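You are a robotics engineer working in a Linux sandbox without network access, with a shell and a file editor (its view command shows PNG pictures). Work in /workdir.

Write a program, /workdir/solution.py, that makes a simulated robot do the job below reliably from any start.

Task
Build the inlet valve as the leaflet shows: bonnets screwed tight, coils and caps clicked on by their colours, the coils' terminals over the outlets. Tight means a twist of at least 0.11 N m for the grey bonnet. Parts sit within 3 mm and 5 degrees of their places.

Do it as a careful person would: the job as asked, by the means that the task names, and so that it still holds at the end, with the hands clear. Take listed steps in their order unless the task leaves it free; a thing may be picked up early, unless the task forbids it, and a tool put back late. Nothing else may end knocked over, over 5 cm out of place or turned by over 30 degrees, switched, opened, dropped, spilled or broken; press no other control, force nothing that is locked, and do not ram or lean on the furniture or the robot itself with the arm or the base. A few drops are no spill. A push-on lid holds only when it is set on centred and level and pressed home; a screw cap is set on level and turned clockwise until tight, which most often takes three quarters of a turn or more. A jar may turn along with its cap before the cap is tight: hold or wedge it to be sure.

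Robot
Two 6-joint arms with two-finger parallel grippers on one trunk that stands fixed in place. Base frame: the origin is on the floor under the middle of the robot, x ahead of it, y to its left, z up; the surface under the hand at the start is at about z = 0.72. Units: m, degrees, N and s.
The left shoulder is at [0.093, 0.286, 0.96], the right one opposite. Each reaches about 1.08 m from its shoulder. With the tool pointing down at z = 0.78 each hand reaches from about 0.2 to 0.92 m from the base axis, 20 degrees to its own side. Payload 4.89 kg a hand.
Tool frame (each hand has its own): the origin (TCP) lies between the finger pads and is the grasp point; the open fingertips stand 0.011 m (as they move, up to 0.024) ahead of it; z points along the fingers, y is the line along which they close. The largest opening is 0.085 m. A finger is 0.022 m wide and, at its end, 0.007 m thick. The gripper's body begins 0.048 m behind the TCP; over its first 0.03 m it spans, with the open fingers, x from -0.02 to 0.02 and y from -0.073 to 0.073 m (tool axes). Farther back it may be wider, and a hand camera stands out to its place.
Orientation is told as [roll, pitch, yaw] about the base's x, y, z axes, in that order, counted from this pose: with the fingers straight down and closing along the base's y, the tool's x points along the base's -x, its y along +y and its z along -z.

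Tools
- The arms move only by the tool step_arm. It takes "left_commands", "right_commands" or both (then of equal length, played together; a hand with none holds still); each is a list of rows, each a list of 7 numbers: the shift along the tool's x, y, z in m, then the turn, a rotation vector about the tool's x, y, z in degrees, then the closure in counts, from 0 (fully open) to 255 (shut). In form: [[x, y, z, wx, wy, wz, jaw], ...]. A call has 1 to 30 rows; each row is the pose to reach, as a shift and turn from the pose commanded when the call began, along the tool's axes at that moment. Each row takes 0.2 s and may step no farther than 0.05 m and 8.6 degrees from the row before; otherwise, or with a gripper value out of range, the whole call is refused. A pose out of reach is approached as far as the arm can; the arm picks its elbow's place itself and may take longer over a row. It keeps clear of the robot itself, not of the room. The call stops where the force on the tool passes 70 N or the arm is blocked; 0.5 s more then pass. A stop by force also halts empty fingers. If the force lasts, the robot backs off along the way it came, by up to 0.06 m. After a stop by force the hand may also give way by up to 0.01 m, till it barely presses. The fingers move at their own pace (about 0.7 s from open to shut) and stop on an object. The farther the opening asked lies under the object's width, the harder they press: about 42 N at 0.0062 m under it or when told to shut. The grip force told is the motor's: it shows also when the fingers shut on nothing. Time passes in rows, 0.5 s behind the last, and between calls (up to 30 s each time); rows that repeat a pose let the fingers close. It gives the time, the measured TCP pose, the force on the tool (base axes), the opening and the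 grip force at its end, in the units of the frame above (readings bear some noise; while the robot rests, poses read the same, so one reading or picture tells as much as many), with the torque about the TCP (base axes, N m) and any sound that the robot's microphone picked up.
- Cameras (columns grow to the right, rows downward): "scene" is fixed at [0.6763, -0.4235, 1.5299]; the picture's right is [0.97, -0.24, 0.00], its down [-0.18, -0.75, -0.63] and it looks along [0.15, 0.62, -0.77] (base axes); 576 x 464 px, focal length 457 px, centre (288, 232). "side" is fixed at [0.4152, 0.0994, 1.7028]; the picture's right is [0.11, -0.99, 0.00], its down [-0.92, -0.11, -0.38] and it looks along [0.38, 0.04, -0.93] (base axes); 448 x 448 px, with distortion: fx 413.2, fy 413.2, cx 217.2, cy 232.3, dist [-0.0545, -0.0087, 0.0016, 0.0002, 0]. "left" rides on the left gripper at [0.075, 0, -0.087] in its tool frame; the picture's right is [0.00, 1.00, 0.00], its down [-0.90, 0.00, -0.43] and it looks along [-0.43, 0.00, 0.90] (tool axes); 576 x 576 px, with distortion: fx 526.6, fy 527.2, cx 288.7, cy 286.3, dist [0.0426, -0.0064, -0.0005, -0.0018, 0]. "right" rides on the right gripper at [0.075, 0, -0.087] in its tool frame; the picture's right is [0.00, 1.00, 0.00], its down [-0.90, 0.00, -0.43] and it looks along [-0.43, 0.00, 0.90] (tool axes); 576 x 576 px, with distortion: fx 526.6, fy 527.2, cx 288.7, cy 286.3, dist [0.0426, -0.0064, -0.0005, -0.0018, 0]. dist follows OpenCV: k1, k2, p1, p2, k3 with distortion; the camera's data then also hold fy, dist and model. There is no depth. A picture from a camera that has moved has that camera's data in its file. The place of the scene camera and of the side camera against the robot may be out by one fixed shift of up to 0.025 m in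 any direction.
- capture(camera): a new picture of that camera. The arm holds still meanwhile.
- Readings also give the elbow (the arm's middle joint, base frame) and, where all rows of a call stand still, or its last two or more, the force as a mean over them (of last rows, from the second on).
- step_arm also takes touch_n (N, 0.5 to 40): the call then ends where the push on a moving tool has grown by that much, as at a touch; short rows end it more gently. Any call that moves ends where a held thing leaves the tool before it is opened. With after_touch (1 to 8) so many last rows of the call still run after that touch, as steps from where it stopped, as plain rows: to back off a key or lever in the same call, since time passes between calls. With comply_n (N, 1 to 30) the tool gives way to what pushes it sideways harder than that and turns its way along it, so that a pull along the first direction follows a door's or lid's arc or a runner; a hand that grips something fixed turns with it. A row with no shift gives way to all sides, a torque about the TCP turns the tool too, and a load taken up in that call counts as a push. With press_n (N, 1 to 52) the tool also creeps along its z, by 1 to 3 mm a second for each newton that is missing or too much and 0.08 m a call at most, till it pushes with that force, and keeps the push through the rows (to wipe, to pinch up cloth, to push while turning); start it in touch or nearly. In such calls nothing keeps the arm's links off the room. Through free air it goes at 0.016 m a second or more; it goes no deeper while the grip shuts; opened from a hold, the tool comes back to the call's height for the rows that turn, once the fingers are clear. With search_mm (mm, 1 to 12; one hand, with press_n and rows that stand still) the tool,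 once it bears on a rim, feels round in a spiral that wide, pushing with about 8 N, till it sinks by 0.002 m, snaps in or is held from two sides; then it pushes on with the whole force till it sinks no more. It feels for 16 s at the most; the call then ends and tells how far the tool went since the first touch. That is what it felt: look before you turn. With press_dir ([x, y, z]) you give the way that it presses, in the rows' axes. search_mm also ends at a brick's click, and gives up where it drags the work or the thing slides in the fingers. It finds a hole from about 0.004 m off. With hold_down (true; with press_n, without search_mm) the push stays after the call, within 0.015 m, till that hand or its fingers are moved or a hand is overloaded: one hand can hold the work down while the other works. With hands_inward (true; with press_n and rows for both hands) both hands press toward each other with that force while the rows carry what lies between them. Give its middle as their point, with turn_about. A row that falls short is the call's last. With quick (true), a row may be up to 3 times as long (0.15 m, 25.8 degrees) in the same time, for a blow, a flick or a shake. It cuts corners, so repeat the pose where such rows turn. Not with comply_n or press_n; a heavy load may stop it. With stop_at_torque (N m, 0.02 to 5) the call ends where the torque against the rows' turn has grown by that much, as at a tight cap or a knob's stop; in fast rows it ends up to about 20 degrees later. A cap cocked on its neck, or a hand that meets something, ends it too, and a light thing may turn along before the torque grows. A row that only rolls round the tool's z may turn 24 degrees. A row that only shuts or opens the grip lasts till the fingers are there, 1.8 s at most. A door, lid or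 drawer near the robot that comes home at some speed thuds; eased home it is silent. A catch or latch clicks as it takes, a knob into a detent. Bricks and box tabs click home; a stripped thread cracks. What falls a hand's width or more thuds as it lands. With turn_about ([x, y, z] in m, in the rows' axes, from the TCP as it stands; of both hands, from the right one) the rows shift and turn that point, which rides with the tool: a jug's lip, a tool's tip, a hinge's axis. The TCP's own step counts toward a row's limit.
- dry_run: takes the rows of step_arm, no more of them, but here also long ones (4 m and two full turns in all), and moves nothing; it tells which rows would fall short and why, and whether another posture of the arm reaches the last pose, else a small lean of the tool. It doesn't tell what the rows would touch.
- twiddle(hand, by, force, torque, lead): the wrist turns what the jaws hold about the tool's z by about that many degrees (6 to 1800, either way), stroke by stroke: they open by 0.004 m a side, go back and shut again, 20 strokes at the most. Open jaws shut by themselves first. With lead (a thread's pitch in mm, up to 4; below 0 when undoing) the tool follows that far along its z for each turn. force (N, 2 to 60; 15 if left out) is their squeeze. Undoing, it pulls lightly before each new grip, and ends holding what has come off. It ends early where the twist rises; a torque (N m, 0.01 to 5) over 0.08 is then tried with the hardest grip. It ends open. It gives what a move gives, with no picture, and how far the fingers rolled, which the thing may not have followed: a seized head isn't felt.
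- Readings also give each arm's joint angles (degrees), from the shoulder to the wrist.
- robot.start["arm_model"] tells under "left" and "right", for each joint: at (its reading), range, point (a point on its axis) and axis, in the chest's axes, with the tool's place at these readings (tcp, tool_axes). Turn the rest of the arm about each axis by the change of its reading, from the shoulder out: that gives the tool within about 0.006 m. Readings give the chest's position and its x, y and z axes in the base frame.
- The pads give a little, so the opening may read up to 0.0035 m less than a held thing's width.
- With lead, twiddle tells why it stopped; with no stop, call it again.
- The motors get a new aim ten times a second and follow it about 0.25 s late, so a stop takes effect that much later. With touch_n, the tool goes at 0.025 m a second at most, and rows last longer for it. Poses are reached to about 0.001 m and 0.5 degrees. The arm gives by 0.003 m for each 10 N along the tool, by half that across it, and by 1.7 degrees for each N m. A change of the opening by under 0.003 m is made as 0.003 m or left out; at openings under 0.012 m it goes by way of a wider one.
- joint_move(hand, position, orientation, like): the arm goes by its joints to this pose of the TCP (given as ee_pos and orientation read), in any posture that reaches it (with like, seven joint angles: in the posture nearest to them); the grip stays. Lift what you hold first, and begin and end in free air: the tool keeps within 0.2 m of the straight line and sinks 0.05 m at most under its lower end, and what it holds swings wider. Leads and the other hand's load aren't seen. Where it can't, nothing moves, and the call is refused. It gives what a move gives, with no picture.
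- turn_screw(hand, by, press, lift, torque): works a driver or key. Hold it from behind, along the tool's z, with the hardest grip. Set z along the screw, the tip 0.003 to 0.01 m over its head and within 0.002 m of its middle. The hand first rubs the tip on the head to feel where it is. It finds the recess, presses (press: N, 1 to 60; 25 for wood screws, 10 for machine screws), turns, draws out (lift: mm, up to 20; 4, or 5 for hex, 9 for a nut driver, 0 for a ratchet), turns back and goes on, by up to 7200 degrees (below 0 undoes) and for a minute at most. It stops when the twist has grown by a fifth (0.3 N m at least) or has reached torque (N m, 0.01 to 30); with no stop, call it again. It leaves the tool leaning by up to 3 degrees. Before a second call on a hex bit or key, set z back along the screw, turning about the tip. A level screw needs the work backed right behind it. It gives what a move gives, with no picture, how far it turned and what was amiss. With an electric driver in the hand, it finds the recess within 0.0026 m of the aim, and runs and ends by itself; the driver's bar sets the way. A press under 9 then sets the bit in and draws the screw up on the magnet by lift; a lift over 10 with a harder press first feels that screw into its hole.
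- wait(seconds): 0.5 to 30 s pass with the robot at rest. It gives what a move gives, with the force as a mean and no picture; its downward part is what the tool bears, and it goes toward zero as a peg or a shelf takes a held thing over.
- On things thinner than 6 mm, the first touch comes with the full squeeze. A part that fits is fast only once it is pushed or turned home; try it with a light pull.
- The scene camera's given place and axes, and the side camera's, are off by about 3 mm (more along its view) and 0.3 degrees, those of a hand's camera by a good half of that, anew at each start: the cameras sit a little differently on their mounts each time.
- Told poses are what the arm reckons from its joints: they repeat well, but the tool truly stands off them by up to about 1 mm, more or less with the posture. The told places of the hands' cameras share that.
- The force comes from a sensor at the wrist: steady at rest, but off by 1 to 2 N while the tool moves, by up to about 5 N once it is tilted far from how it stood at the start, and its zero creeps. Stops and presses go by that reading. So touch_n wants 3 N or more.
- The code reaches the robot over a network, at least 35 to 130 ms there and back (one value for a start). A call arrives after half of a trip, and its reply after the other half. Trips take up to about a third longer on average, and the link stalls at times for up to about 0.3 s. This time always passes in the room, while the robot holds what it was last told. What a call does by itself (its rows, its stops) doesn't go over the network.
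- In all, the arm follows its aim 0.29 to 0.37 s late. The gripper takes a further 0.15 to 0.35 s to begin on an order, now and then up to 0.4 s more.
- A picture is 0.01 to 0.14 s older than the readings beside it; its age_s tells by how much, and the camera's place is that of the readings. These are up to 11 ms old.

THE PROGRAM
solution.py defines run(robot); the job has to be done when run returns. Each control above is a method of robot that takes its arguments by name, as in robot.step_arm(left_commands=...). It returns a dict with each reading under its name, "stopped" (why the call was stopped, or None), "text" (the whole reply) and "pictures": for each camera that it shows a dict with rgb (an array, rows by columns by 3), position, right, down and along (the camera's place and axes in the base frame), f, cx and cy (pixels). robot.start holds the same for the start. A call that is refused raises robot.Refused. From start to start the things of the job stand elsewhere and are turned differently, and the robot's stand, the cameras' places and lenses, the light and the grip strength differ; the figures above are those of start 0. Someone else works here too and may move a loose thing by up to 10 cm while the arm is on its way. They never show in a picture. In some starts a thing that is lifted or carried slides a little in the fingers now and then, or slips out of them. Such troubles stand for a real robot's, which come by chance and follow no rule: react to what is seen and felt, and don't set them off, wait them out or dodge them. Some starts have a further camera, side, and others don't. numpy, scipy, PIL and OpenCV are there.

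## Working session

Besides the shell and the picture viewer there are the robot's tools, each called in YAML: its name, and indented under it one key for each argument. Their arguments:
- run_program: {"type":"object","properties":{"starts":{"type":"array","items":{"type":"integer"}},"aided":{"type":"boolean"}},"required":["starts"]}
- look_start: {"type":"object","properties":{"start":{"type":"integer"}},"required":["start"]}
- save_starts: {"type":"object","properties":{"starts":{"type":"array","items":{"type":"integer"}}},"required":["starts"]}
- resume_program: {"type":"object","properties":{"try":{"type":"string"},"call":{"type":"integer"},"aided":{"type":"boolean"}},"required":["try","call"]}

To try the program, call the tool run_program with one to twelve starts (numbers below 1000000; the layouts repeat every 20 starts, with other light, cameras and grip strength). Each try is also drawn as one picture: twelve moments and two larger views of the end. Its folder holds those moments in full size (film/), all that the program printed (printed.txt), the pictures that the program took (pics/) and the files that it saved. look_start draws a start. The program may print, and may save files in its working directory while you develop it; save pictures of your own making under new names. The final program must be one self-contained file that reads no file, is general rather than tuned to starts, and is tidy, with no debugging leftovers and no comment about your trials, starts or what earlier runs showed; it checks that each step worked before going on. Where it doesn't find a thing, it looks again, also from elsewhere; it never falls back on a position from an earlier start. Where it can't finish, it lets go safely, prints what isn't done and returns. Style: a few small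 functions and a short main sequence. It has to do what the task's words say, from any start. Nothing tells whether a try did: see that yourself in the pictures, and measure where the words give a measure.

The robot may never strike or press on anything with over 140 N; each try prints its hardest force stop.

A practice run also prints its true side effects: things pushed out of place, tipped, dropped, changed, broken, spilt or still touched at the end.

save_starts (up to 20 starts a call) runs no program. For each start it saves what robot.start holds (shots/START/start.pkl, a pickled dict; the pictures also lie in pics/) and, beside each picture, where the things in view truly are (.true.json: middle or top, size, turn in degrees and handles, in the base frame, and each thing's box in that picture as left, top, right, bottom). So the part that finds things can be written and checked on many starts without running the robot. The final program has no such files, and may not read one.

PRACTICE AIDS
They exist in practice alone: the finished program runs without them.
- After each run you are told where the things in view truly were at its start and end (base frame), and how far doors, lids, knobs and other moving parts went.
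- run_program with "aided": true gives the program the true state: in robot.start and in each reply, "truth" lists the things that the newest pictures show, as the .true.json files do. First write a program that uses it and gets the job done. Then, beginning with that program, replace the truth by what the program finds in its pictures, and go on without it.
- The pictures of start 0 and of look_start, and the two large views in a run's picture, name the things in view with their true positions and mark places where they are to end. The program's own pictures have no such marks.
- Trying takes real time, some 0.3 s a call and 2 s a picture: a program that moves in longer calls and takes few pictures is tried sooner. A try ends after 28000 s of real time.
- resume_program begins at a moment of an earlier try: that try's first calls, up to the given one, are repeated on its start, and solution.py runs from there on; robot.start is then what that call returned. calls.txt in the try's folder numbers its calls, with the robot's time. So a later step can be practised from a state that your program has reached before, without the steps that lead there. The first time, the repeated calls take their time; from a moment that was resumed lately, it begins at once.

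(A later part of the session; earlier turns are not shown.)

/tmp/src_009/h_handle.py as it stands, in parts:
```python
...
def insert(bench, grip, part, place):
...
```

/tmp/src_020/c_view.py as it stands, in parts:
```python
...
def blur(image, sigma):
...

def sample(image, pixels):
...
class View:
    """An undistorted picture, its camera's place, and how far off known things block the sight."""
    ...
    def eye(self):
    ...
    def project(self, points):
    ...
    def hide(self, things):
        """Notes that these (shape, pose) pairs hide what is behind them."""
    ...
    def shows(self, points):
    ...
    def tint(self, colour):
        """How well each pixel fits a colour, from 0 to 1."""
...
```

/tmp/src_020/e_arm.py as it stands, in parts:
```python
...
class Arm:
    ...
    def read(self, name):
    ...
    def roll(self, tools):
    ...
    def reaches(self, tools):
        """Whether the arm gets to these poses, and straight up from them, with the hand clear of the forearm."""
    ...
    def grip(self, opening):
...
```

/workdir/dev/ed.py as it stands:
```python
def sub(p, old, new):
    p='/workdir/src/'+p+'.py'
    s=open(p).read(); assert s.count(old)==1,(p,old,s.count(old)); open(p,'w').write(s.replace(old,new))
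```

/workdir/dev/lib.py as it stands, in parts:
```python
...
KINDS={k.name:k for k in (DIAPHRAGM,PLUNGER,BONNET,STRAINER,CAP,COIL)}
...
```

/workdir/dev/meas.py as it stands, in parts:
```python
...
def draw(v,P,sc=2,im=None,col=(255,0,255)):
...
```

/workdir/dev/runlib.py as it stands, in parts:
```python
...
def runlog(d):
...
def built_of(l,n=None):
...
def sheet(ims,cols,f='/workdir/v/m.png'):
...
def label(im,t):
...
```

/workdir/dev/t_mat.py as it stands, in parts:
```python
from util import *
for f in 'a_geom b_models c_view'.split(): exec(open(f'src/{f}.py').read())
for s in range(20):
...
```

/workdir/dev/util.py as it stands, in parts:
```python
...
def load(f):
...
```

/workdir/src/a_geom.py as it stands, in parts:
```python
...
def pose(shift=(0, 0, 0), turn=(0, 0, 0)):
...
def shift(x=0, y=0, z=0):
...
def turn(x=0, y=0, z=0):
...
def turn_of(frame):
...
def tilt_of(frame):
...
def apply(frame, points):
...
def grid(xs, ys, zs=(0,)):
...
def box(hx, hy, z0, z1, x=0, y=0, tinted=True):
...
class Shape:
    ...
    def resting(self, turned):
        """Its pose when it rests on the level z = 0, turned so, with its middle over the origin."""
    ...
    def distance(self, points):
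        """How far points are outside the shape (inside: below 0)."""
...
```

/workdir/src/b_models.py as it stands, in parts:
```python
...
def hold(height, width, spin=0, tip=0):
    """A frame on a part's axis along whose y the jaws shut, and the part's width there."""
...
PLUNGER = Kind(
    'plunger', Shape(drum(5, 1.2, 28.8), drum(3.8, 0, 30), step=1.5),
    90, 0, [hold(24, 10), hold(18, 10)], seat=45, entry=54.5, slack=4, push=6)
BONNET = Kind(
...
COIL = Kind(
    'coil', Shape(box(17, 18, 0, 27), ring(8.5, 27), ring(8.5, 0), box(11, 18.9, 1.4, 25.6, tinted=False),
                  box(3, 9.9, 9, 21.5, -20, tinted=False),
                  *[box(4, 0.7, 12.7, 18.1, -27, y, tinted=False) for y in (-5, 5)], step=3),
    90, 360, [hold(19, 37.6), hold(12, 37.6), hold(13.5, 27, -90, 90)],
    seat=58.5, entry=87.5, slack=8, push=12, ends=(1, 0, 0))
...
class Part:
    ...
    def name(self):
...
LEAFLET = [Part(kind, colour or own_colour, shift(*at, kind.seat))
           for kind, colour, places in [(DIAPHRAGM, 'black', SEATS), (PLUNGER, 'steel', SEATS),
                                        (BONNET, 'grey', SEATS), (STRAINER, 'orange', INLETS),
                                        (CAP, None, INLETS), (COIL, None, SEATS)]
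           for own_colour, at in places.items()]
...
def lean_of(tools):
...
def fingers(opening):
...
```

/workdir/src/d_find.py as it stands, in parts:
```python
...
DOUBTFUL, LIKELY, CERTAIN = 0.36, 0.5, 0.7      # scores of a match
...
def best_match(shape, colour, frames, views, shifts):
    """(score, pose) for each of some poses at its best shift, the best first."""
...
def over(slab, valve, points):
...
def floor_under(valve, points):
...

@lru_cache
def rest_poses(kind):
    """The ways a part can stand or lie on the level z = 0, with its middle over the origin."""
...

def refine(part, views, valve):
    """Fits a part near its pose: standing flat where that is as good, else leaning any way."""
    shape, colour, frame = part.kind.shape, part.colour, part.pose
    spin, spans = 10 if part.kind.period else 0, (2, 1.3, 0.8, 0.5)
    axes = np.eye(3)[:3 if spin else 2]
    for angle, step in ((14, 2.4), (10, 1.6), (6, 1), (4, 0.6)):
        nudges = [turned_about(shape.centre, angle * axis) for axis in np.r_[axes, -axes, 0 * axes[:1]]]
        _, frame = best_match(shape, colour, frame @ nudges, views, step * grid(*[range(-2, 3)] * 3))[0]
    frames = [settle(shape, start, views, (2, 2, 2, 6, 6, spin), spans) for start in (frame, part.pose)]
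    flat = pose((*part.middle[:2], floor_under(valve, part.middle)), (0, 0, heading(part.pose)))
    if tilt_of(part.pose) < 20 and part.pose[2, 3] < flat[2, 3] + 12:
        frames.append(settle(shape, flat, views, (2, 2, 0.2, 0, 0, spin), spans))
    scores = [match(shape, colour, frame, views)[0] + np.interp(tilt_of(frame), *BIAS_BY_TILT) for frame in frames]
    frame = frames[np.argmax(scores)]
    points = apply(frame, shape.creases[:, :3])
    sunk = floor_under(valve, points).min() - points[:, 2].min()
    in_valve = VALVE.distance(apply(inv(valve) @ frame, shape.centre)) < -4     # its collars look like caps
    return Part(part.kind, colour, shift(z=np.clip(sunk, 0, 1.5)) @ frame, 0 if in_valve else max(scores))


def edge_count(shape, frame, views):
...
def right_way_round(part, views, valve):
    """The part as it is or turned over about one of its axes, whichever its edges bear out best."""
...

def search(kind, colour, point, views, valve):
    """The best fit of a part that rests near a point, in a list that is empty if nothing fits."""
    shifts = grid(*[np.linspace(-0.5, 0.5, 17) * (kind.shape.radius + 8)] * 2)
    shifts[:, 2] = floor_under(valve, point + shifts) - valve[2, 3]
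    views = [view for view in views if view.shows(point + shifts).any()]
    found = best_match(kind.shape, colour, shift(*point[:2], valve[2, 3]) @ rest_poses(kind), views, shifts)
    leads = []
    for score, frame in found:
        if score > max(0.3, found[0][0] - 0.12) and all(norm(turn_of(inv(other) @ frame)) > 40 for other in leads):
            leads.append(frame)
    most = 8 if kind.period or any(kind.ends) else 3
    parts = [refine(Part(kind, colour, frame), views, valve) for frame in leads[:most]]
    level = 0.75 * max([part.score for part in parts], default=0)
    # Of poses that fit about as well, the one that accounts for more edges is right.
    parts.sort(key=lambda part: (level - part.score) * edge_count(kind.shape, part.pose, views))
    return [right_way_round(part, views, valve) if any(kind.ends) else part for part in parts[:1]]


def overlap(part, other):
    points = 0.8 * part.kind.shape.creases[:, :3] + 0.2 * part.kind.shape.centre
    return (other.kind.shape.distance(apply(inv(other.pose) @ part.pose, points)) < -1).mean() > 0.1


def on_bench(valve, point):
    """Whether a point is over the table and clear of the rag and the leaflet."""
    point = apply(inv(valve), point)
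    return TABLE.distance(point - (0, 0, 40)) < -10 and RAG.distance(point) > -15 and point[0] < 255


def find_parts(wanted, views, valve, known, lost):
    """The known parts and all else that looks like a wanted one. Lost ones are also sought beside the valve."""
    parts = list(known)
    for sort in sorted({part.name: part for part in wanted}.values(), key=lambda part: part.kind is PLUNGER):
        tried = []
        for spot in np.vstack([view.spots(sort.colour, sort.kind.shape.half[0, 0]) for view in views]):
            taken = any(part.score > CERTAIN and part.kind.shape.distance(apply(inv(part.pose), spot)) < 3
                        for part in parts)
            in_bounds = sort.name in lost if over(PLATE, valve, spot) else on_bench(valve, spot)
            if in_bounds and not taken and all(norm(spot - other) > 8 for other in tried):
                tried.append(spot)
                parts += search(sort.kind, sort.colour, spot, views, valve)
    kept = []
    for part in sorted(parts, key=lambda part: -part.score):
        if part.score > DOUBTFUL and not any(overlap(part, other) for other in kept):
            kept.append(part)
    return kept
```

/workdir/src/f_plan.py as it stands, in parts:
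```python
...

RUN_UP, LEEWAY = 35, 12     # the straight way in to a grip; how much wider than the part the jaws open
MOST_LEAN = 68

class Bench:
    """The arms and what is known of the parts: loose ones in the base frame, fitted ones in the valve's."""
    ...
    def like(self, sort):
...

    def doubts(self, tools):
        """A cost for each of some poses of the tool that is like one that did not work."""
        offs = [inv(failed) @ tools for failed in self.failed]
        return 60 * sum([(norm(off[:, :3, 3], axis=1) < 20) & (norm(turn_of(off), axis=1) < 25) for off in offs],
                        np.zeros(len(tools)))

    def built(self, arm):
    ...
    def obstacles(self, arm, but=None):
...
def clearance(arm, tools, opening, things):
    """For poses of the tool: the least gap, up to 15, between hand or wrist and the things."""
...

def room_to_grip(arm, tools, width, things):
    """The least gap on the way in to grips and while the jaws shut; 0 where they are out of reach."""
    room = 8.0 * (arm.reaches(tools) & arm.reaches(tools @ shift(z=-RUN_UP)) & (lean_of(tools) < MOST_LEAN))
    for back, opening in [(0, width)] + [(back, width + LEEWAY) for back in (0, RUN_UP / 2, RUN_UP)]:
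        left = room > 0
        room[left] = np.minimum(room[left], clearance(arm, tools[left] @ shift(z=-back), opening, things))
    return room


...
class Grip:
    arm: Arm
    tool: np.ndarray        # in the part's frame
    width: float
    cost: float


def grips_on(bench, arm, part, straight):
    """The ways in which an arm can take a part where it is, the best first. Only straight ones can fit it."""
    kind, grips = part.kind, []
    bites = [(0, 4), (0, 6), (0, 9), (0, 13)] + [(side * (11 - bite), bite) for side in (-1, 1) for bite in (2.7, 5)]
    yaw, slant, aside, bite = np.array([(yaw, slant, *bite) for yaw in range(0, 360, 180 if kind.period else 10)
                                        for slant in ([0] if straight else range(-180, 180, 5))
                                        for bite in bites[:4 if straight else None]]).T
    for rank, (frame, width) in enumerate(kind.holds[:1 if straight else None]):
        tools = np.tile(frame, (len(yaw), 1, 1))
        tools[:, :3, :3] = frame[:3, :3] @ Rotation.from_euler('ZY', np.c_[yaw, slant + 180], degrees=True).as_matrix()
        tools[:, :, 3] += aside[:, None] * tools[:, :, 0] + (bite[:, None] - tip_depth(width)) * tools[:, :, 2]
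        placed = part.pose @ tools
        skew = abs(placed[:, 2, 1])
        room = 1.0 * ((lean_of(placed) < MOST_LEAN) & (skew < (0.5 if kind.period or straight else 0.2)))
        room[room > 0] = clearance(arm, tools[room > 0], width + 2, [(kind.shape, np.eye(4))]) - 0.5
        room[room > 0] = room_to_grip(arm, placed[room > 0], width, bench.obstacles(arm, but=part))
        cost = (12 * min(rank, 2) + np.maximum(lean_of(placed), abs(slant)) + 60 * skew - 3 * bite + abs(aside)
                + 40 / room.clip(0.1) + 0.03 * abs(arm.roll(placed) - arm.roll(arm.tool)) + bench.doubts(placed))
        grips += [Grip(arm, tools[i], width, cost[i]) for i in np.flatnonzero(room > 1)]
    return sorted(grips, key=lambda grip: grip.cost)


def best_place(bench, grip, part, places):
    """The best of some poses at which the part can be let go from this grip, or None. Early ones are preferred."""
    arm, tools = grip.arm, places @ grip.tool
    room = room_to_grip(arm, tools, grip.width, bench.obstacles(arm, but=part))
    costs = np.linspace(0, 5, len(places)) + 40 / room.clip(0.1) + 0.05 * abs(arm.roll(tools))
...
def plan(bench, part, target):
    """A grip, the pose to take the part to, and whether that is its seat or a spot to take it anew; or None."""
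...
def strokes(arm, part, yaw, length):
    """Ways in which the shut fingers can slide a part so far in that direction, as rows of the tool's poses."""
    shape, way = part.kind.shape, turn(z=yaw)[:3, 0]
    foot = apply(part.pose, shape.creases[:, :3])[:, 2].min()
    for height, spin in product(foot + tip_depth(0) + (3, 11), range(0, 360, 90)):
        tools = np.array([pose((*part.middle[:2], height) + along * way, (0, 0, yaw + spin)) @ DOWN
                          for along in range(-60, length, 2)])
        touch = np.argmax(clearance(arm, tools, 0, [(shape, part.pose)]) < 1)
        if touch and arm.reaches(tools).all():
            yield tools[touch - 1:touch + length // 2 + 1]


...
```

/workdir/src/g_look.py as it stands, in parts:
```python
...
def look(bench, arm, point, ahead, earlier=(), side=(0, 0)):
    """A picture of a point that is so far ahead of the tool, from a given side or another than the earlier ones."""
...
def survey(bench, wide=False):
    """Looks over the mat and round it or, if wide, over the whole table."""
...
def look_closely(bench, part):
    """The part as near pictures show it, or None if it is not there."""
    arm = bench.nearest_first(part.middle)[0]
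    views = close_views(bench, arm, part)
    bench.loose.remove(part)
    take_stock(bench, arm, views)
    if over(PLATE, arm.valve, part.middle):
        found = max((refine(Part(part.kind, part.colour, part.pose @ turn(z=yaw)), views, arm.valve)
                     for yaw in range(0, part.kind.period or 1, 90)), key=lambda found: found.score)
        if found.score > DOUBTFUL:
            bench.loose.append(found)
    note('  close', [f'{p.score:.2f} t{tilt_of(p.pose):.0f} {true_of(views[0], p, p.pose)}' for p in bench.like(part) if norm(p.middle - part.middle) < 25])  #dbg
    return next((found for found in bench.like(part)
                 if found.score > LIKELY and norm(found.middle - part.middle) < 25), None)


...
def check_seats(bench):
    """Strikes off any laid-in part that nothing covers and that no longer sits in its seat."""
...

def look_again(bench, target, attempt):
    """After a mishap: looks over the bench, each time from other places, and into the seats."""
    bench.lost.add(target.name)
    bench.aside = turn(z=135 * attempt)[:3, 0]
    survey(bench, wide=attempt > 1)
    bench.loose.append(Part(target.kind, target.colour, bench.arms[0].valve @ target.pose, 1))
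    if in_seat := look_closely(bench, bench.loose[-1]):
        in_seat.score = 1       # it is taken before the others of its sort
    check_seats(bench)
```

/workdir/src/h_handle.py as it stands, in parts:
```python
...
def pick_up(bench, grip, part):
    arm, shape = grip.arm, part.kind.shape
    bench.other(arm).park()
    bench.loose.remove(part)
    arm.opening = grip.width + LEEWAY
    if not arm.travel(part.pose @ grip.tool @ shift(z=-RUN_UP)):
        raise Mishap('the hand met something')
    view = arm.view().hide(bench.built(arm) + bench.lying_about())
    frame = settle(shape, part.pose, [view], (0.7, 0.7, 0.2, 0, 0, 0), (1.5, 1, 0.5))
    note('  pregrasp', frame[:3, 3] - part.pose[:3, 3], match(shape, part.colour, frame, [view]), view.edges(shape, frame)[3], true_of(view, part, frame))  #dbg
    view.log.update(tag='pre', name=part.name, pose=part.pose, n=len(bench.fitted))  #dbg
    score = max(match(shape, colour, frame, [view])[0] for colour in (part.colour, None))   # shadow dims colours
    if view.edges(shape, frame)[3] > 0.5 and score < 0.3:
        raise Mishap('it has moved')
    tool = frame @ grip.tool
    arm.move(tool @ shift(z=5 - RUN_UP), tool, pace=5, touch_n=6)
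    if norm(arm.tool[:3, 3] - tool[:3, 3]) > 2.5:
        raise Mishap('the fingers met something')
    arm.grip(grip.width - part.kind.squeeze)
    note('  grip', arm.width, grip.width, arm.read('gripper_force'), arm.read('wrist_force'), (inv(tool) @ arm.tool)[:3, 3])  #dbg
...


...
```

```bash
cd /workdir && export OMP_NUM_THREADS=1 OPENBLAS_NUM_THREADS=1 && cat > dev/t27.py <<'E'
from runlib import *
C={122:(835,95,740),123:(781,-9,796),127:(747,-30,736),129:(720,-60,786),132:(715,36,736),134:(710,-6,725),137:(807,44,744)}
ims=[]
for s,c in C.items():
    c=np.array(c,float); L=runlog(f'021_start{s}')[-70:]
    vs=[v for v in map(view_of,L) if v.shows(c[None])[0]]
    vs.sort(key=lambda v:norm(v.eye-c)+0.3*norm(v.project(c)-288))
    for v in (vs[0],vs[len(vs)//2]): ims.append(label(draw(v,[],norm(v.eye-c)/526*2.2,(c,140)),f"{s} {(c-L[-1]['valve'][:3,3]).round()}"))
sheet(ims,4)
E
cd dev && python3 t27.py; cd ..; for d in runs/021_*; do echo == ${d: -3}; grep -E "DROP|PUSH|^[a-z]+ [a-z]+ [01]\." $d/notes.txt | grep -A1 -E "DROP|PUSH" | grep -v '^--' | cut -c1-100; done
```

```text
== 122
DROP orange strainer [ 12.29  12.25 159.2 ]
orange strainer 0.83 [ 801.84 -278.86  741.95] tilt 0.00 right w 4 lean 0.00 0.00 to [581.78   0.26 
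== 123
DROP grey bonnet [ -5.86 -64.87 160.1 ]
== 127
DROP black diaphragm [-31.47  30.23 160.1 ]
black diaphragm 0.88 [744.6  201.71 737.38] tilt 0.00 left w 17 lean 0.00 0.00 to [789.37  -0.23 755
DROP steel plunger [-25.99 130.82 160.8 ]
steel plunger 0.71 [779.48 133.05 732.98] tilt 90.00 right w 10 lean 5.00 5.00 to [579.67  12.82 725
DROP steel plunger [-41.16  -1.45 160.7 ]
steel plunger 0.74 [814.84 387.76 735.  ] tilt 0.00 left w 10 lean 0.00 0.00 to [790.19  -0.32 765. 
== 129
DROP red cap [ 40.44 -39.64 159.2 ]
red cap 0.52 [712.33 -84.79 775.5 ] tilt 93.08 right w 33.30 lean 6.95 10.00 to [559.82  24.2  736.7
DROP blue cap [ 34.14 -63.34 159.5 ]
blue cap 0.81 [ 765.59 -113.94  744.68] tilt 9.56 right w 33.30 lean 9.56 0.00 to [741.89 -81.52 758
DROP red coil [ 27.44 -20.65 158.9 ]
== 131
DROP black diaphragm [ 12.45  86.06 160.2 ]
black diaphragm 0.73 [816.44  85.44 741.95] tilt 34.64 right w 17 lean 34.64 0.00 to [789.31 -50.06 
DROP steel plunger [-14.1    7.97 160.6 ]
steel plunger 0.67 [687.91  -1.19 724.92] tilt 90.08 right w 10 lean 45.08 45.00 to [579.52   9.65 7
DROP grey bonnet [ 17.26  91.54 158.9 ]
grey bonnet 0.76 [945.02  87.81 742.67] tilt 104.99 left w 16.40 lean 45.00 60.00 to [619.61  10.05 
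DROP red cap [ 43.21 -24.02 160.4 ]
red cap 0.80 [898.98 -18.25 744.22] tilt 89.93 right w 33.30 lean 10.07 10.00 to [580.15  23.59 736.
== 132
DROP black diaphragm [ -3.11 104.52 159.8 ]
black diaphragm 0.79 [663.23 153.07 733.58] tilt 28.30 left w 17 lean 28.30 0.00 to [740.74  63.78 7
DROP black diaphragm [ -2.91  -3.47 159.7 ]
black diaphragm 0.64 [780.85 -86.6  743.98] tilt 87.14 left w 24 lean 10.53 15.00 to [610.02 -68.77 
DROP steel plunger [-29.81  57.13 159.6 ]
steel plunger 0.73 [525.34 271.11 735.1 ] tilt 0.00 left w 10 lean 0.00 0.00 to [740.62  63.77 765.1
== 134
DROP steel plunger [-19.07  77.62 160.1 ]
steel plunger 0.74 [764.28 241.04 743.9 ] tilt 0.00 left w 10 lean 0.00 0.00 to [790.71 163.78 766.2
DROP steel plunger [-10.08  -0.77 159.4 ]
steel plunger 0.52 [717.26  74.82 728.01] tilt 96.24 right w 10 lean 36.24 60.00 to [540.32  40.14 7
PUSH steel plunger [715.04  -6.24 725.45] [-21.21  21.21   0.  ]
PUSH steel plunger [715.29  -6.03 725.44] [-21.21  21.21   0.  ]
PUSH steel plunger [716.12  -5.91 725.61] [-21.21  21.21   0.  ]
PUSH steel plunger [715.47  -5.83 725.24] [-30.   0.   0.]
PUSH steel plunger [715.13  -5.96 725.21] [-30.   0.   0.]
PUSH steel plunger [712.12  -5.82 725.89] [-15.    25.98   0.  ]
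PUSH steel plunger [712.15  -5.97 725.22] [-25.98  15.     0.  ]
PUSH steel plunger [711.13  -6.32 725.25] [-21.21  21.21   0.  ]
PUSH steel plunger [710.54  -6.   725.26] [-21.21  21.21   0.  ]
PUSH steel plunger [710.61  -6.2  725.22] [-21.21  21.21   0.  ]
PUSH steel plunger [710.86  -6.   725.23] [-21.21  21.21   0.  ]
PUSH steel plunger [710.56  -6.09 725.22] [-21.21  21.21   0.  ]
PUSH steel plunger [710.86  -5.75 725.3 ] [-21.21  21.21   0.  ]
PUSH steel plunger [710.78  -5.89 725.26] [-21.21  21.21   0.  ]
PUSH steel plunger [710.9   -5.85 725.29] [-21.21  21.21   0.  ]
PUSH steel plunger [710.81  -5.83 725.26] [-21.21  21.21   0.  ]
PUSH steel plunger [710.24  -6.14 725.41] [-21.21  21.21   0.  ]
PUSH steel plunger [710.63  -6.02 725.25] [-21.21  21.21   0.  ]
PUSH steel plunger [710.34  -6.08 725.33] [-21.21  21.21   0.  ]
PUSH steel plunger [710.66  -5.99 725.34] [-21.21  21.21   0.  ]
PUSH steel plunger [710.5   -5.94 725.21] [-21.21  21.21   0.  ]
PUSH steel plunger [710.84  -5.96 725.22] [-21.21  21.21   0.  ]
== 137
DROP black diaphragm [-14.18 110.18 160.6 ]
black diaphragm 0.84 [618.52 139.   729.6 ] tilt 0.00 left w 17 lean 0.00 0.00 to [740.32 114.32 755
DROP black diaphragm [  6.85  65.03 159.7 ]
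black diaphragm 0.74 [735.97 234.8  738.35] tilt 104.06 left w 17 lean 39.07 40.00 to [610.35  41.11
DROP black diaphragm [  8.15  -7.67 159.4 ]
```

View /workdir/v/m.png

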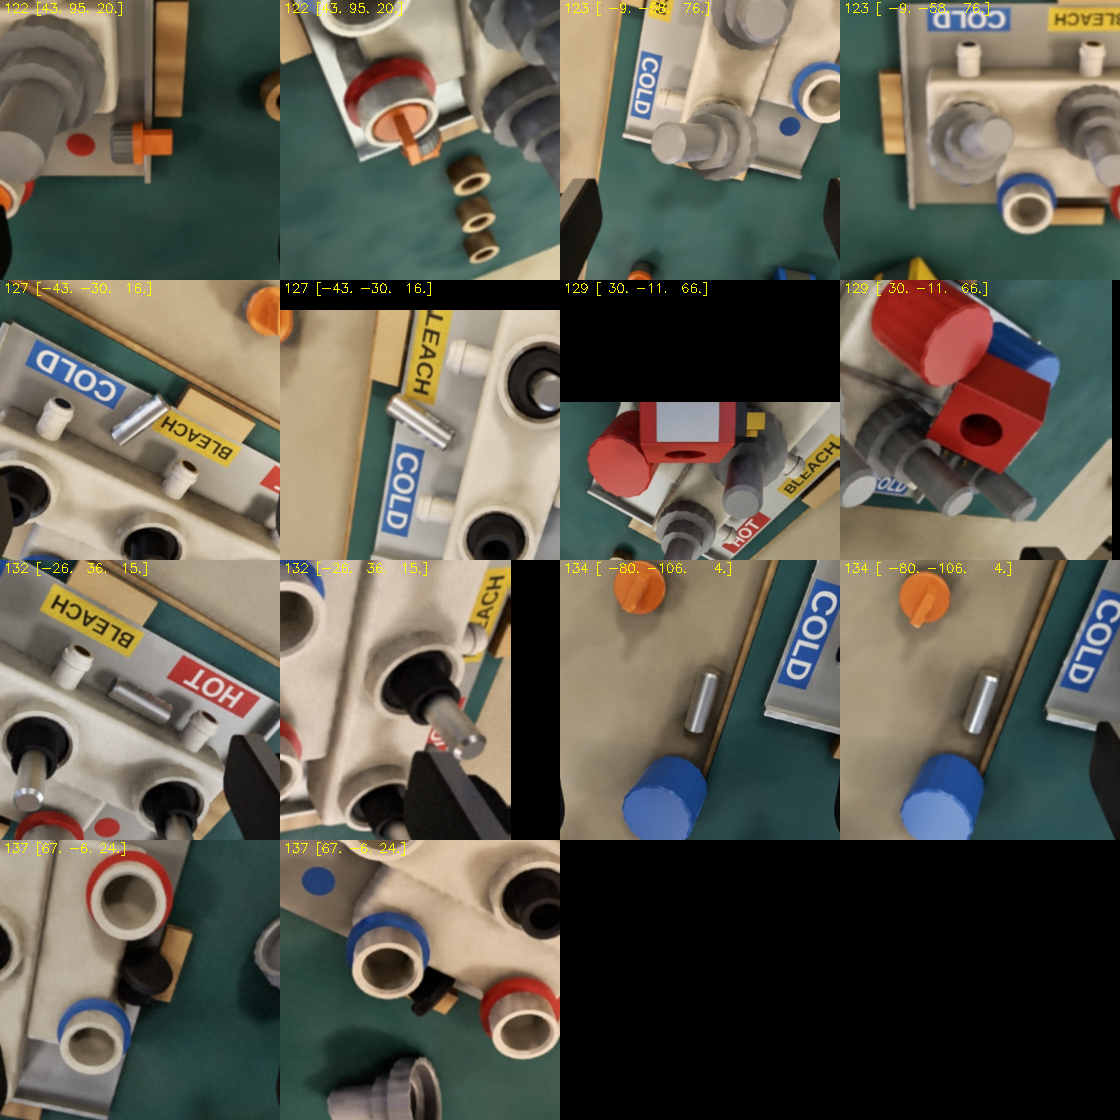

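```bash
cd /workdir && export OMP_NUM_THREADS=1 OPENBLAS_NUM_THREADS=1 && cat > dev/mk21.py <<'E'
from runlib import *
D={}
for d in sorted(glob.glob('/workdir/runs/021_*')):
    L=runlog(os.path.basename(d))
    keep=[l for l in L if norm((l['tool']-l['valve'])[:2,3])<260 and l['tag']=='stock']
    odd=lambda l:[t for t in l['truth'] if t['name'].split()[-1] in KINDS and over(box(85,115,0,1,9),l['valve'],1000*np.array(t['centre'])) and not any(p.name.split()[1]==t['name'].split()[-1] and norm(apply(l['valve'],p.middle)-1000*np.array(t['centre']))<(9 if p.kind is COIL else 3) for p in LEAFLET)]
    D[int(d[-3:])]=[(l,load(l['file']),odd(l)) for l in keep if odd(l)]
    print(d[-3:],len(D[int(d[-3:])]),{(t['name'].split()[-1],tuple(t['centre']),t['tilt']) for _,_,o in D[int(d[-3:])] for t in o})
pickle.dump(D,open('/workdir/dev/drop21.pkl','wb'))
E
cd dev; python3 mk21.py | cut -c1-420; ls -la drop21.pkl
cat > t28.py <<'E'
from runlib import *
import time
C={122:(835,95,740),127:(747,-30,736),132:(715,36,736),134:(715,-6,725),137:(807,44,744)}
class R: pass
def stuck(s):
    c=np.array(C[s],float); L=pickle.load(open(f'/workdir/runs/021_start{s}/log.pkl','rb'))
    r=R(); r.start=pickle.load(open(f'/workdir/shots/{s%20}/start.pkl','rb')); b=Bench(r)
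    for a in b.arms: a.valve=[l for l in L if l['side']==a.side][-1]['valve']
    n=max(l.get('n',0) for l in L); b.fitted=LEAFLET[:n]; t=LEAFLET[n]
    ps=[Part(t.kind,t.colour,p,sc) for l in L if l.get('n')==n for nm,p,sc in l.get('loose',[]) if nm==t.name]
    ps=[p for p in ps if norm(p.middle-c)<4] or [Part(t.kind,t.colour,shift(*c)@turn(x=90)@shift(z=-15),1)]
    p=max(ps,key=lambda p:p.score); b.loose=[p]
    b.loose+=[Part(KINDS[nm.split()[1]],nm.split()[0],q,sc) for nm,q,sc in [l for l in L if 'loose' in l][-1]['loose'] if sc>0.6 and nm!=t.name]
    return b,p,t
if __name__=='__main__':
    for s in C:
        b,p,t=stuck(s); t0=time.time(); r=plan(b,p,t)
        print(s,p.name,p.middle-b.arms[0].valve[:3,3],p.pose[:3,2],f'{p.score:.2f}',r and (r[0].arm.side,r[0].width,lean_of(p.pose@r[0].tool).round(),tilt_of(r[1]).round(),r[0].cost.round()),f'{time.time()-t0:.1f}s')
E
python3 t28.py
```

```text
122 80 {('strainer', (0.835, 0.095, 0.74), 89)}
123 64 {('bonnet', (0.781, -0.009, 0.796), 38)}
127 118 {('plunger', (0.747, -0.03, 0.736), 90)}
129 138 {('cap', (0.766, -0.114, 0.744), 10), ('cap', (0.713, -0.086, 0.777), 62), ('coil', (0.72, -0.06, 0.786), 53)}
131 0 set()
132 216 {('diaphragm', (0.735, 0.108, 0.746), 7), ('plunger', (0.715, 0.036, 0.736), 90), ('diaphragm', (0.78, -0.086, 0.743), 87)}
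134 46 {('plunger', (0.715, -0.006, 0.725), 90), ('plunger', (0.716, 0.076, 0.73), 65)}
137 70 {('diaphragm', (0.807, 0.044, 0.744), 114)}
-rw-r--r-- 1 agent agent 731264233 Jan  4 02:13 drop21.pkl
122 orange strainer [43.54 96.28 20.26] [-0.05  1.    0.01] 0.79 ('left', 13.5, np.float64(45.0), np.float64(0.0), np.float64(92.0)) 0.5s
127 steel plunger [-42.52 -30.36  15.69] [-0.94  0.34 -0.01] 0.58 ('left', 10, np.float64(40.0), np.float64(0.0), np.float64(81.0)) 0.3s
132 steel plunger [-25.34  36.31  16.05] [0.03 1.   0.01] 0.51 None 0.4s
134 steel plunger [ -79.05 -105.99    4.05] [ 0.  1. -0.] 0.74 None 0.3s
137 black diaphragm [66.51 -6.47 23.49] [-0.12 -0.85 -0.5 ] 0.64 None 0.3s
```

```bash
cd /workdir && export OMP_NUM_THREADS=1 OPENBLAS_NUM_THREADS=1 && cp -r src dev/keep/src_021 && cat > dev/t29.py <<'E'
from t28 import *
import collections
for s in C:
    b,p,t=stuck(s); L=pickle.load(open(f'/workdir/runs/021_start{s}/log.pkl','rb'))
    ps={q.tobytes():Part(t.kind,t.colour,q,sc) for l in L for nm,q,sc in l.get('loose',[]) if nm==t.name and sc>0.45}
    ps=[q for q in ps.values() if norm(q.middle-p.middle)<7][:12] or [p]; o=[]
    for q in ps:
        b.loose[0]=q; r=plan(b,q,t)
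        o.append(r and f"w{r[0].width:.0f}/l{lean_of(q.pose@r[0].tool):.0f}/t{tilt_of(r[1]):.0f}/c{r[0].cost:.0f}")
    print(s,*o)
E
cd dev; python3 t29.py; cd ..; python3 - <<'E'
import sys; sys.path.insert(0,'dev')
from ed import sub
sub('b_models',"[hold(24, 10), hold(18, 10)], seat=45","[hold(24, 10), hold(18, 10), hold(15, 30, 0, 90)], seat=45")
sub('f_plan',"RUN_UP, LEEWAY = 35, 12     # the straight way in to a grip; how much wider than the part the jaws open\n","RUN_UP = 35                     # the straight way in to a grip\nLEEWAY, LEAST_LEEWAY = 12, 5    # how much wider than the part the jaws open\n")
sub('f_plan',"def room_to_grip(arm, tools, width, things):","def room_to_grip(arm, tools, width, things, leeway=LEEWAY):")
sub('f_plan',"[(back, width + LEEWAY) for back","[(back, width + leeway) for back")
sub('f_plan',"    width: float\n    cost","    width: float\n    leeway: float\n    cost")
sub('f_plan','''        room = 1.0 * ((lean_of(placed) < MOST_LEAN) & (skew < (0.5 if kind.period or straight else 0.2)))
        room[room > 0] = clearance(arm, tools[room > 0], width + 2, [(kind.shape, np.eye(4))]) - 0.5
        room[room > 0] = room_to_grip(arm, placed[room > 0], width, bench.obstacles(arm, but=part))
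        cost = (12 * min(rank, 2) + np.maximum(lean_of(placed), abs(slant)) + 60 * skew - 3 * bite + abs(aside)
                + 40 / room.clip(0.1) + 0.03 * abs(arm.roll(placed) - arm.roll(arm.tool)) + bench.doubts(placed))
        grips += [Grip(arm, tools[i], width, cost[i]) for i in np.flatnonzero(room > 1)]
''','''        cost = (12 * min(rank, 2) + np.maximum(lean_of(placed), abs(slant)) + 60 * skew - 3 * bite + abs(aside)
                + 0.03 * abs(arm.roll(placed) - arm.roll(arm.tool)) + bench.doubts(placed))
        fit = np.flatnonzero((lean_of(placed) < MOST_LEAN) & (skew < (0.5 if kind.period or straight else 0.2)))
        fit = fit[clearance(arm, tools[fit], width + 2, [(kind.shape, np.eye(4))]) > 0.5]
        for leeway in (LEEWAY, LEAST_LEEWAY):
            room = room_to_grip(arm, placed[fit], width, bench.obstacles(arm, but=part), leeway)
            grips += [Grip(arm, tools[i], width, leeway, cost[i] + 40 / gap + 6 * (LEEWAY - leeway))
                      for i, gap in zip(fit, room) if gap > 1]
            fit = fit[room <= 1]
''')
sub('h_handle',"    arm.opening = grip.width + LEEWAY\n","    arm.opening = grip.width + grip.leeway\n")
E
cd dev; echo; time python3 t29.py
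```

```text
122 w14/l45/t0/c78 w14/l54/t0/c97 w14/l62/t0/c122 w14/l47/t0/c89 w14/l45/t0/c92 w14/l10/t90/c148 w14/l57/t0/c107 w14/l48/t0/c94 w14/l56/t0/c102 w14/l44/t0/c87 w14/l56/t0/c103 w14/l47/t0/c82
127 None w10/l44/t0/c61 w10/l50/t0/c85 w10/l50/t0/c89 w10/l20/t90/c107 w10/l51/t0/c92 w10/l45/t0/c70 w10/l40/t0/c81 w10/l39/t0/c75 None w10/l10/t90/c113 w10/l25/t0/c103
132 None None None None None None None None None None w10/l54/t0/c77
134 None None None None None None None None None None None None
137 None None None None None None None None None None None None

122 w14/l45/t0/c78 w14/l54/t0/c97 w14/l62/t0/c122 w14/l47/t0/c89 w14/l45/t0/c92 w14/l10/t90/c148 w14/l57/t0/c107 w14/l48/t0/c94 w14/l56/t0/c102 w14/l44/t0/c87 w14/l56/t0/c103 w14/l47/t0/c82
127 w10/l27/t0/c158 w10/l44/t0/c61 w10/l50/t0/c85 w10/l50/t0/c89 w10/l27/t0/c149 w10/l51/t0/c92 w10/l45/t0/c70 w10/l40/t0/c81 w10/l39/t0/c75 w10/l15/t90/c152 w10/l10/t90/c113 w10/l25/t0/c103
132 None None None None None None None None None None w10/l54/t0/c77
134 None None None None None None None None None None None None
137 None None None None None None None None None None None None
real	0m41.708s
user	0m37.842s
sys	0m3.860s
```

```bash
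cd /workdir/dev && export OMP_NUM_THREADS=1 OPENBLAS_NUM_THREADS=1 && grep -B2 "no way" ../runs/021_start122/notes.txt | head -6 | cut -c1-170; cat > t30.py <<'E'
from t28 import *
for s in (132,134,137):
    b,p,t=stuck(s)
    print(s,[(q.name,(q.middle-p.middle).round()) for q in b.loose[1:] if norm(q.middle-p.middle)<90])
    n=lambda:[ (g.width,g.leeway) for a in b.arms for g in grips_on(b,a,p,False)]
    import collections
    print(' all',collections.Counter(n()))
    b.loose=[p]; print(' no loose',collections.Counter(n()))
    b.fitted=[]; print(' no fitted',collections.Counter(n()))
E
python3 t30.py; grep -A3 PUSH ../runs/021_start134/notes.txt | head -24 | cut -c1-150
```

```text
  sits [0.66] true [1.2 0.9 0.9] tilt 0/0
  close ['0.76 t91 true [-1.2  0.5  0.6] tilt 89/91', '0.76 t92 OFF [-1.2  0.5  0.6] tilt 89/92']
MISHAP orange strainer there is no way to take it
--
  sits [0.65] true [ 0.6 -1.4  0.9] tilt 0/0
  close ['0.79 t89 true [ 0.4 -1.3  0.7] tilt 89/89', '0.79 t89 true [ 0.4 -1.2  0.6] tilt 89/89']
132 []
 all Counter()
 no loose Counter()
 no fitted Counter()
134 [('orange strainer', array([-37.,  43.,   8.])), ('blue cap', array([ -5., -49.,  13.]))]
 all Counter()
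 no loose Counter({(30, 12): 46})
 no fitted Counter({(30, 12): 46})
137 [('grey bonnet', array([78., 23.,  0.]))]
 all Counter()
 no loose Counter()
 no fitted Counter()
PUSH steel plunger [715.04  -6.24 725.45] [-21.21  21.21   0.  ]
  views [0.07 0.2  0.16]
  close []
  close ['0.70 t89 true [0.1 0.3 0.4] tilt 90/89']
PUSH steel plunger [715.29  -6.03 725.44] [-21.21  21.21   0.  ]
  views [0.06 0.21 0.17]
  close []
  close ['0.71 t91 true [0.1 0.3 0.3] tilt 90/91']
--
PUSH steel plunger [716.12  -5.91 725.61] [-21.21  21.21   0.  ]
  close []
  close ['0.56 t90 true [-0.4  0.1  0.3] tilt 90/90']
PUSH steel plunger [715.47  -5.83 725.24] [-30.   0.   0.]
  close []
  close ['0.60 t90 true [-0.1  0.1  0.2] tilt 90/90']
PUSH steel plunger [715.13  -5.96 725.21] [-30.   0.   0.]
  close []
  close ['0.62 t93 OFF [-0.1  0.6  0.7] tilt 90/93']
PUSH steel plunger [712.12  -5.82 725.89] [-15.    25.98   0.  ]
  close []
  close ['0.68 t90 true [-0.1  0.1  0.2] tilt 90/90']
PUSH steel plunger [712.15  -5.97 725.22] [-25.98  15.     0.  ]
  views [0.04 0.12 0.07 0.15]
  close []
```

```bash
cd /workdir && export OMP_NUM_THREADS=1 OPENBLAS_NUM_THREADS=1 && python3 - <<'E'
import sys; sys.path.insert(0,'dev')
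from ed import sub
s=open('src/d_find.py').read()
i,j=s.index('def search('),s.index('def overlap(')
s=s[:i]+'''def search(sort, frames, shifts, views, valve):
    """The best fit of a sort of part near some poses, in a list that is empty if nothing fits."""
    kind, leads = sort.kind, []
    found = best_match(kind.shape, sort.colour, frames, views, shifts)
    for score, frame in found:
        if score > max(0.3, found[0][0] - 0.12) and all(norm(turn_of(inv(other) @ frame)) > 40 for other in leads):
            leads.append(frame)
    most = 8 if kind.period or any(kind.ends) else 3
    parts = [refine(Part(kind, sort.colour, frame), views, valve) for frame in leads[:most]]
    level = 0.75 * max([part.score for part in parts], default=0)
    # Of poses that fit about as well, the one that accounts for more edges is right.
    parts.sort(key=lambda part: (level - part.score) * edge_count(kind.shape, part.pose, views))
    return [right_way_round(part, views, valve) if any(kind.ends) else part for part in parts[:1]]


def search_resting(sort, point, views, valve):
    """Seeks a part that stands or lies on the bench near a point."""
    shifts = grid(*[np.linspace(-0.5, 0.5, 17) * (sort.kind.shape.radius + 8)] * 2)
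    shifts[:, 2] = floor_under(valve, point + shifts) - valve[2, 3]
    views = [view for view in views if view.shows(point + shifts).any()]
    return search(sort, shift(*point[:2], valve[2, 3]) @ rest_poses(sort.kind), shifts, views, valve)


def search_perched(sort, point, views, valve):
    """Seeks a part that has caught on the valve near a point, turned any way."""
    turns = attitudes(sort.kind, 20, range(18, 180, 18), range(0, sort.kind.period or 1, 30))
    frames = shift(*point) @ turns @ shift(*-sort.kind.shape.centre)
    return search(sort, frames, 2.5 * grid(range(-5, 6), range(-5, 6), range(-4, 7, 2)), views, valve)


'''+s[j:]
i,j=s.index('@lru_cache\ndef rest_poses'),s.index('def refine(')
s=s[:i]+'''def attitudes(kind, step, tips, spins):
    """A part's turns: upright, upside down, and tipped and spun by those angles, each headed all round."""
    frames = [turn(z=yaw) @ turn(y=flip) for flip in (0, 180) for yaw in range(0, kind.period or 1, step)]
    frames += [turn(z=yaw) @ turn(y=tip) @ turn(z=spin) for yaw, tip, spin in product(range(0, 360, step), tips, spins)]
    if kind is PLUNGER:     # its ends are alike: the one that is up, or nearer to the robot, is its top
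        return [frame for frame in frames if 9 * frame[2, 2] - frame[0, 2] > -0.01]
    return frames


@lru_cache
def rest_poses(kind):
    """The ways a part can stand or lie on the level z = 0, with its middle over the origin."""
    spins = range(0, kind.period or 1, kind.period // 4 or 1)
    return [kind.shape.resting(frame) for frame in attitudes(kind, 15, [kind.lying], spins)]


'''+s[j:]
open('src/d_find.py','w').write(s)
sub('d_find','''                parts += search(sort.kind, sort.colour, spot, views, valve)
    kept = []
    for part in sorted(parts, key=lambda part: -part.score):
        if part.score > DOUBTFUL and not any(overlap(part, other) for other in kept):
            kept.append(part)
    return kept
''','''                parts += search_resting(sort, spot, views, valve)
    return distinct(parts)
''')
sub('d_find','''def on_bench(''','''def distinct(parts):
    """The fits that are good enough, less those that share their place with a better one."""
    kept = []
    for part in sorted(parts, key=lambda part: -part.score):
        if part.score > DOUBTFUL and not any(overlap(part, other) for other in kept):
            kept.append(part)
    return kept


def on_bench(''')
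sub('g_look','''        found = max((refine(Part(part.kind, part.colour, part.pose @ turn(z=yaw)), views, arm.valve)
                     for yaw in range(0, part.kind.period or 1, 90)), key=lambda found: found.score)
        if found.score > DOUBTFUL:
            bench.loose.append(found)
''','''        bench.loose = distinct(bench.loose + search_perched(part, part.middle, views, arm.valve))
''')
s=open('src/g_look.py').read()
s=s[:s.index('def look_again(')]+'''def look_on_valve(bench, target):
    """Seeks a dropped part in its seat, and wherever else over the valve its colour shows most."""
    arm, shape, views = bench.arms[0], target.kind.shape, []
    points = apply(arm.valve, grid(range(-50, 76, 5), range(-95, 96, 5), range(15, 90, 5)))
    for solid, frame in bench.built(arm):
        points = points[solid.distance(apply(inv(frame), points)) > 0.7 * shape.half[0, 0]]
    for _ in range(3):
        views.append(look(bench, arm, points.mean(0), 130, views, bench.aside[:2]))
    heat = sum(sample(blur(view.tint(target.colour), 1.5 * shape.half[0, 0]), view.project(points)[None])
               for view in views)
    for point in (apply(arm.valve, target.middle), points[heat.argmax()]):
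        bench.loose.append(Part(target.kind, target.colour, shift(*point - shape.centre), 1))
        if found := look_closely(bench, bench.loose[-1]):
            found.score = 1     # it is taken before the others of its sort
            return


def look_again(bench, target, attempt):
    """After a mishap: looks over the bench, each time from other places, and over the valve."""
    bench.lost.add(target.name)
    bench.aside = turn(z=135 * attempt)[:3, 0]
    survey(bench, wide=attempt > 1)
    if attempt > 1 or bench.short_of(target):
        look_on_valve(bench, target)
    if not bench.short_of(target):      # else it may lie on a seat and hide what is in it
        check_seats(bench)
'''
open('src/g_look.py','w').write(s)
sub('f_plan','''    def doubts(''','''    def short_of(self, sort):
        at_hand = [part for part in self.like(sort) if part.score > LIKELY]
        return len(at_hand) < sum(part.name == sort.name for part in self.wanted)

    def doubts(''')
sub('f_plan','''        touch = np.argmax(clearance(arm, tools, 0, [(shape, part.pose)]) < 1)
        if touch and arm.reaches(tools).all():''','''        gaps = clearance(arm, tools, 0, [(shape, part.pose)])
        touch = np.argmax(gaps < 1)
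        if touch and gaps.min() < 0 and arm.reaches(tools).all():''')
E
cat > dev/t31.py <<'E'
from runlib import *
import time
D=pickle.load(open('/workdir/dev/drop21.pkl','rb')); ims=[]
for s,LL in list(D.items())[int(sys.argv[1])::2]:
    seen={}
    for (l,pic,odd),(l2,pic2,_) in zip(LL,LL[1:]):
        for t in odd:
            c=1000*np.array(t['centre']); key=tuple(t['centre'])
            if seen.get(key,0)>=3 or max(norm(x['tool'][:3,3]-c) for x in (l,l2))>125 or l2['t']-l['t']>8: continue
            w=t['name'].split(); n=l['n']
            if s==123: n=8
            vs=[View(p,x['mount'],x['white']).hide([(fingers(x['width']),x['tool'])]+built_of(x,n)) for x,p in ((l,pic),(l2,pic2))]
            if not all(v.shows(c[None]+(0,0,6))[0] for v in vs): continue
            seen[key]=seen.get(key,0)+1; t0=time.time(); k=KINDS[w[-1]]
            guess=apply(l['valve'],LEAFLET[8].middle) if s==123 else c+np.random.uniform(-6,6,3)
            r=search_perched(Part(k,w[0],None),guess,vs,l['valve'])
            print(s,w[-1],t['tilt'],[(f'{p.score:.2f}',(p.middle-c).round(1),round(tilt_of(p.pose))) for p in r],f'{time.time()-t0:.0f}s',flush=True)
E
cd dev;  (python3 t31.py 0 > /tmp/a0 2>&1 & python3 t31.py 1 > /tmp/a1 2>&1; wait; cat /tmp/a0 /tmp/a1)
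```

```text
122 strainer 89 [('0.76', array([0.5, 1.4, 0.7]), 91)] 10s
122 strainer 89 [('0.79', array([0.7, 1.1, 0.6]), 89)] 10s
122 strainer 89 [('0.75', array([0.9, 1.4, 0.5]), 91)] 10s
127 plunger 90 [('0.40', array([ 0.1,  0. , -1.6]), 88)] 1s
127 plunger 90 [('0.53', array([-0.1,  0.3, -0.8]), 79)] 1s
127 plunger 90 [('0.42', array([ 0.5,  0.7, -1.3]), 88)] 1s
134 plunger 65 [('0.60', array([ 0.4, -0.5,  1.5]), 65)] 1s
134 plunger 90 [('0.73', array([ 0.1, -0.3,  0.5]), 89)] 1s
134 plunger 90 [('0.68', array([0.1, 0.1, 1.3]), 89)] 1s
134 plunger 90 [('0.69', array([ 0.3, -0. ,  0.4]), 91)] 1s
123 bonnet 38 [('0.50', array([-0.3, -1.2, -0.5]), 38)] 2s
123 bonnet 38 [('0.51', array([-0. , -1.2, -0.7]), 38)] 2s
123 bonnet 38 [] 2s
129 cap 62 [('0.70', array([ 0.1, -0.4, -0.7]), 61)] 2s
129 cap 62 [('0.76', array([-0.2,  0. , -0.3]), 62)] 3s
129 cap 62 [('0.75', array([-0.3, -0.3, -0.7]), 61)] 2s
129 cap 10 [('0.79', array([-0.3,  0.1,  0.3]), 10)] 2s
129 cap 10 [('0.81', array([-0.4,  0.1,  0.7]), 10)] 3s
129 coil 53 [('0.76', array([5.5, 2.9, 1.1]), 54)] 21s
129 coil 53 [('0.82', array([5.5, 2.8, 0.7]), 54)] 18s
129 coil 53 [('0.78', array([5.6, 2.7, 1. ]), 53)] 17s
132 diaphragm 7 [('0.80', array([-0.2, -0. ,  0.1]), 7)] 2s
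132 diaphragm 7 [('0.76', array([-0.4, -0.2, -0.5]), 7)] 2s
132 diaphragm 7 [('0.72', array([-0.7, -0.3, -0.1]), 8)] 2s
132 diaphragm 87 [('0.58', array([ 1. , -0.7,  0.7]), 87)] 2s
132 diaphragm 87 [('0.64', array([ 0.8, -0.6,  1. ]), 87)] 2s
132 plunger 90 [('0.32', array([ -2.7,   8. , -11. ]), 27)] 0s
132 plunger 90 [('0.40', array([ 9.1, 10.6,  9.1]), 52)] 0s
132 plunger 90 [('0.30', array([ 5.4, 14.3, 21.3]), 29)] 0s
137 diaphragm 114 [('0.53', array([0.1, 0.5, 0. ]), 112)] 2s
137 diaphragm 114 [('0.56', array([ 0.4,  0.1, -0.5]), 115)] 2s
137 diaphragm 114 [('0.40', array([ 0.2,  2.5, -3. ]), 164)] 2s
```

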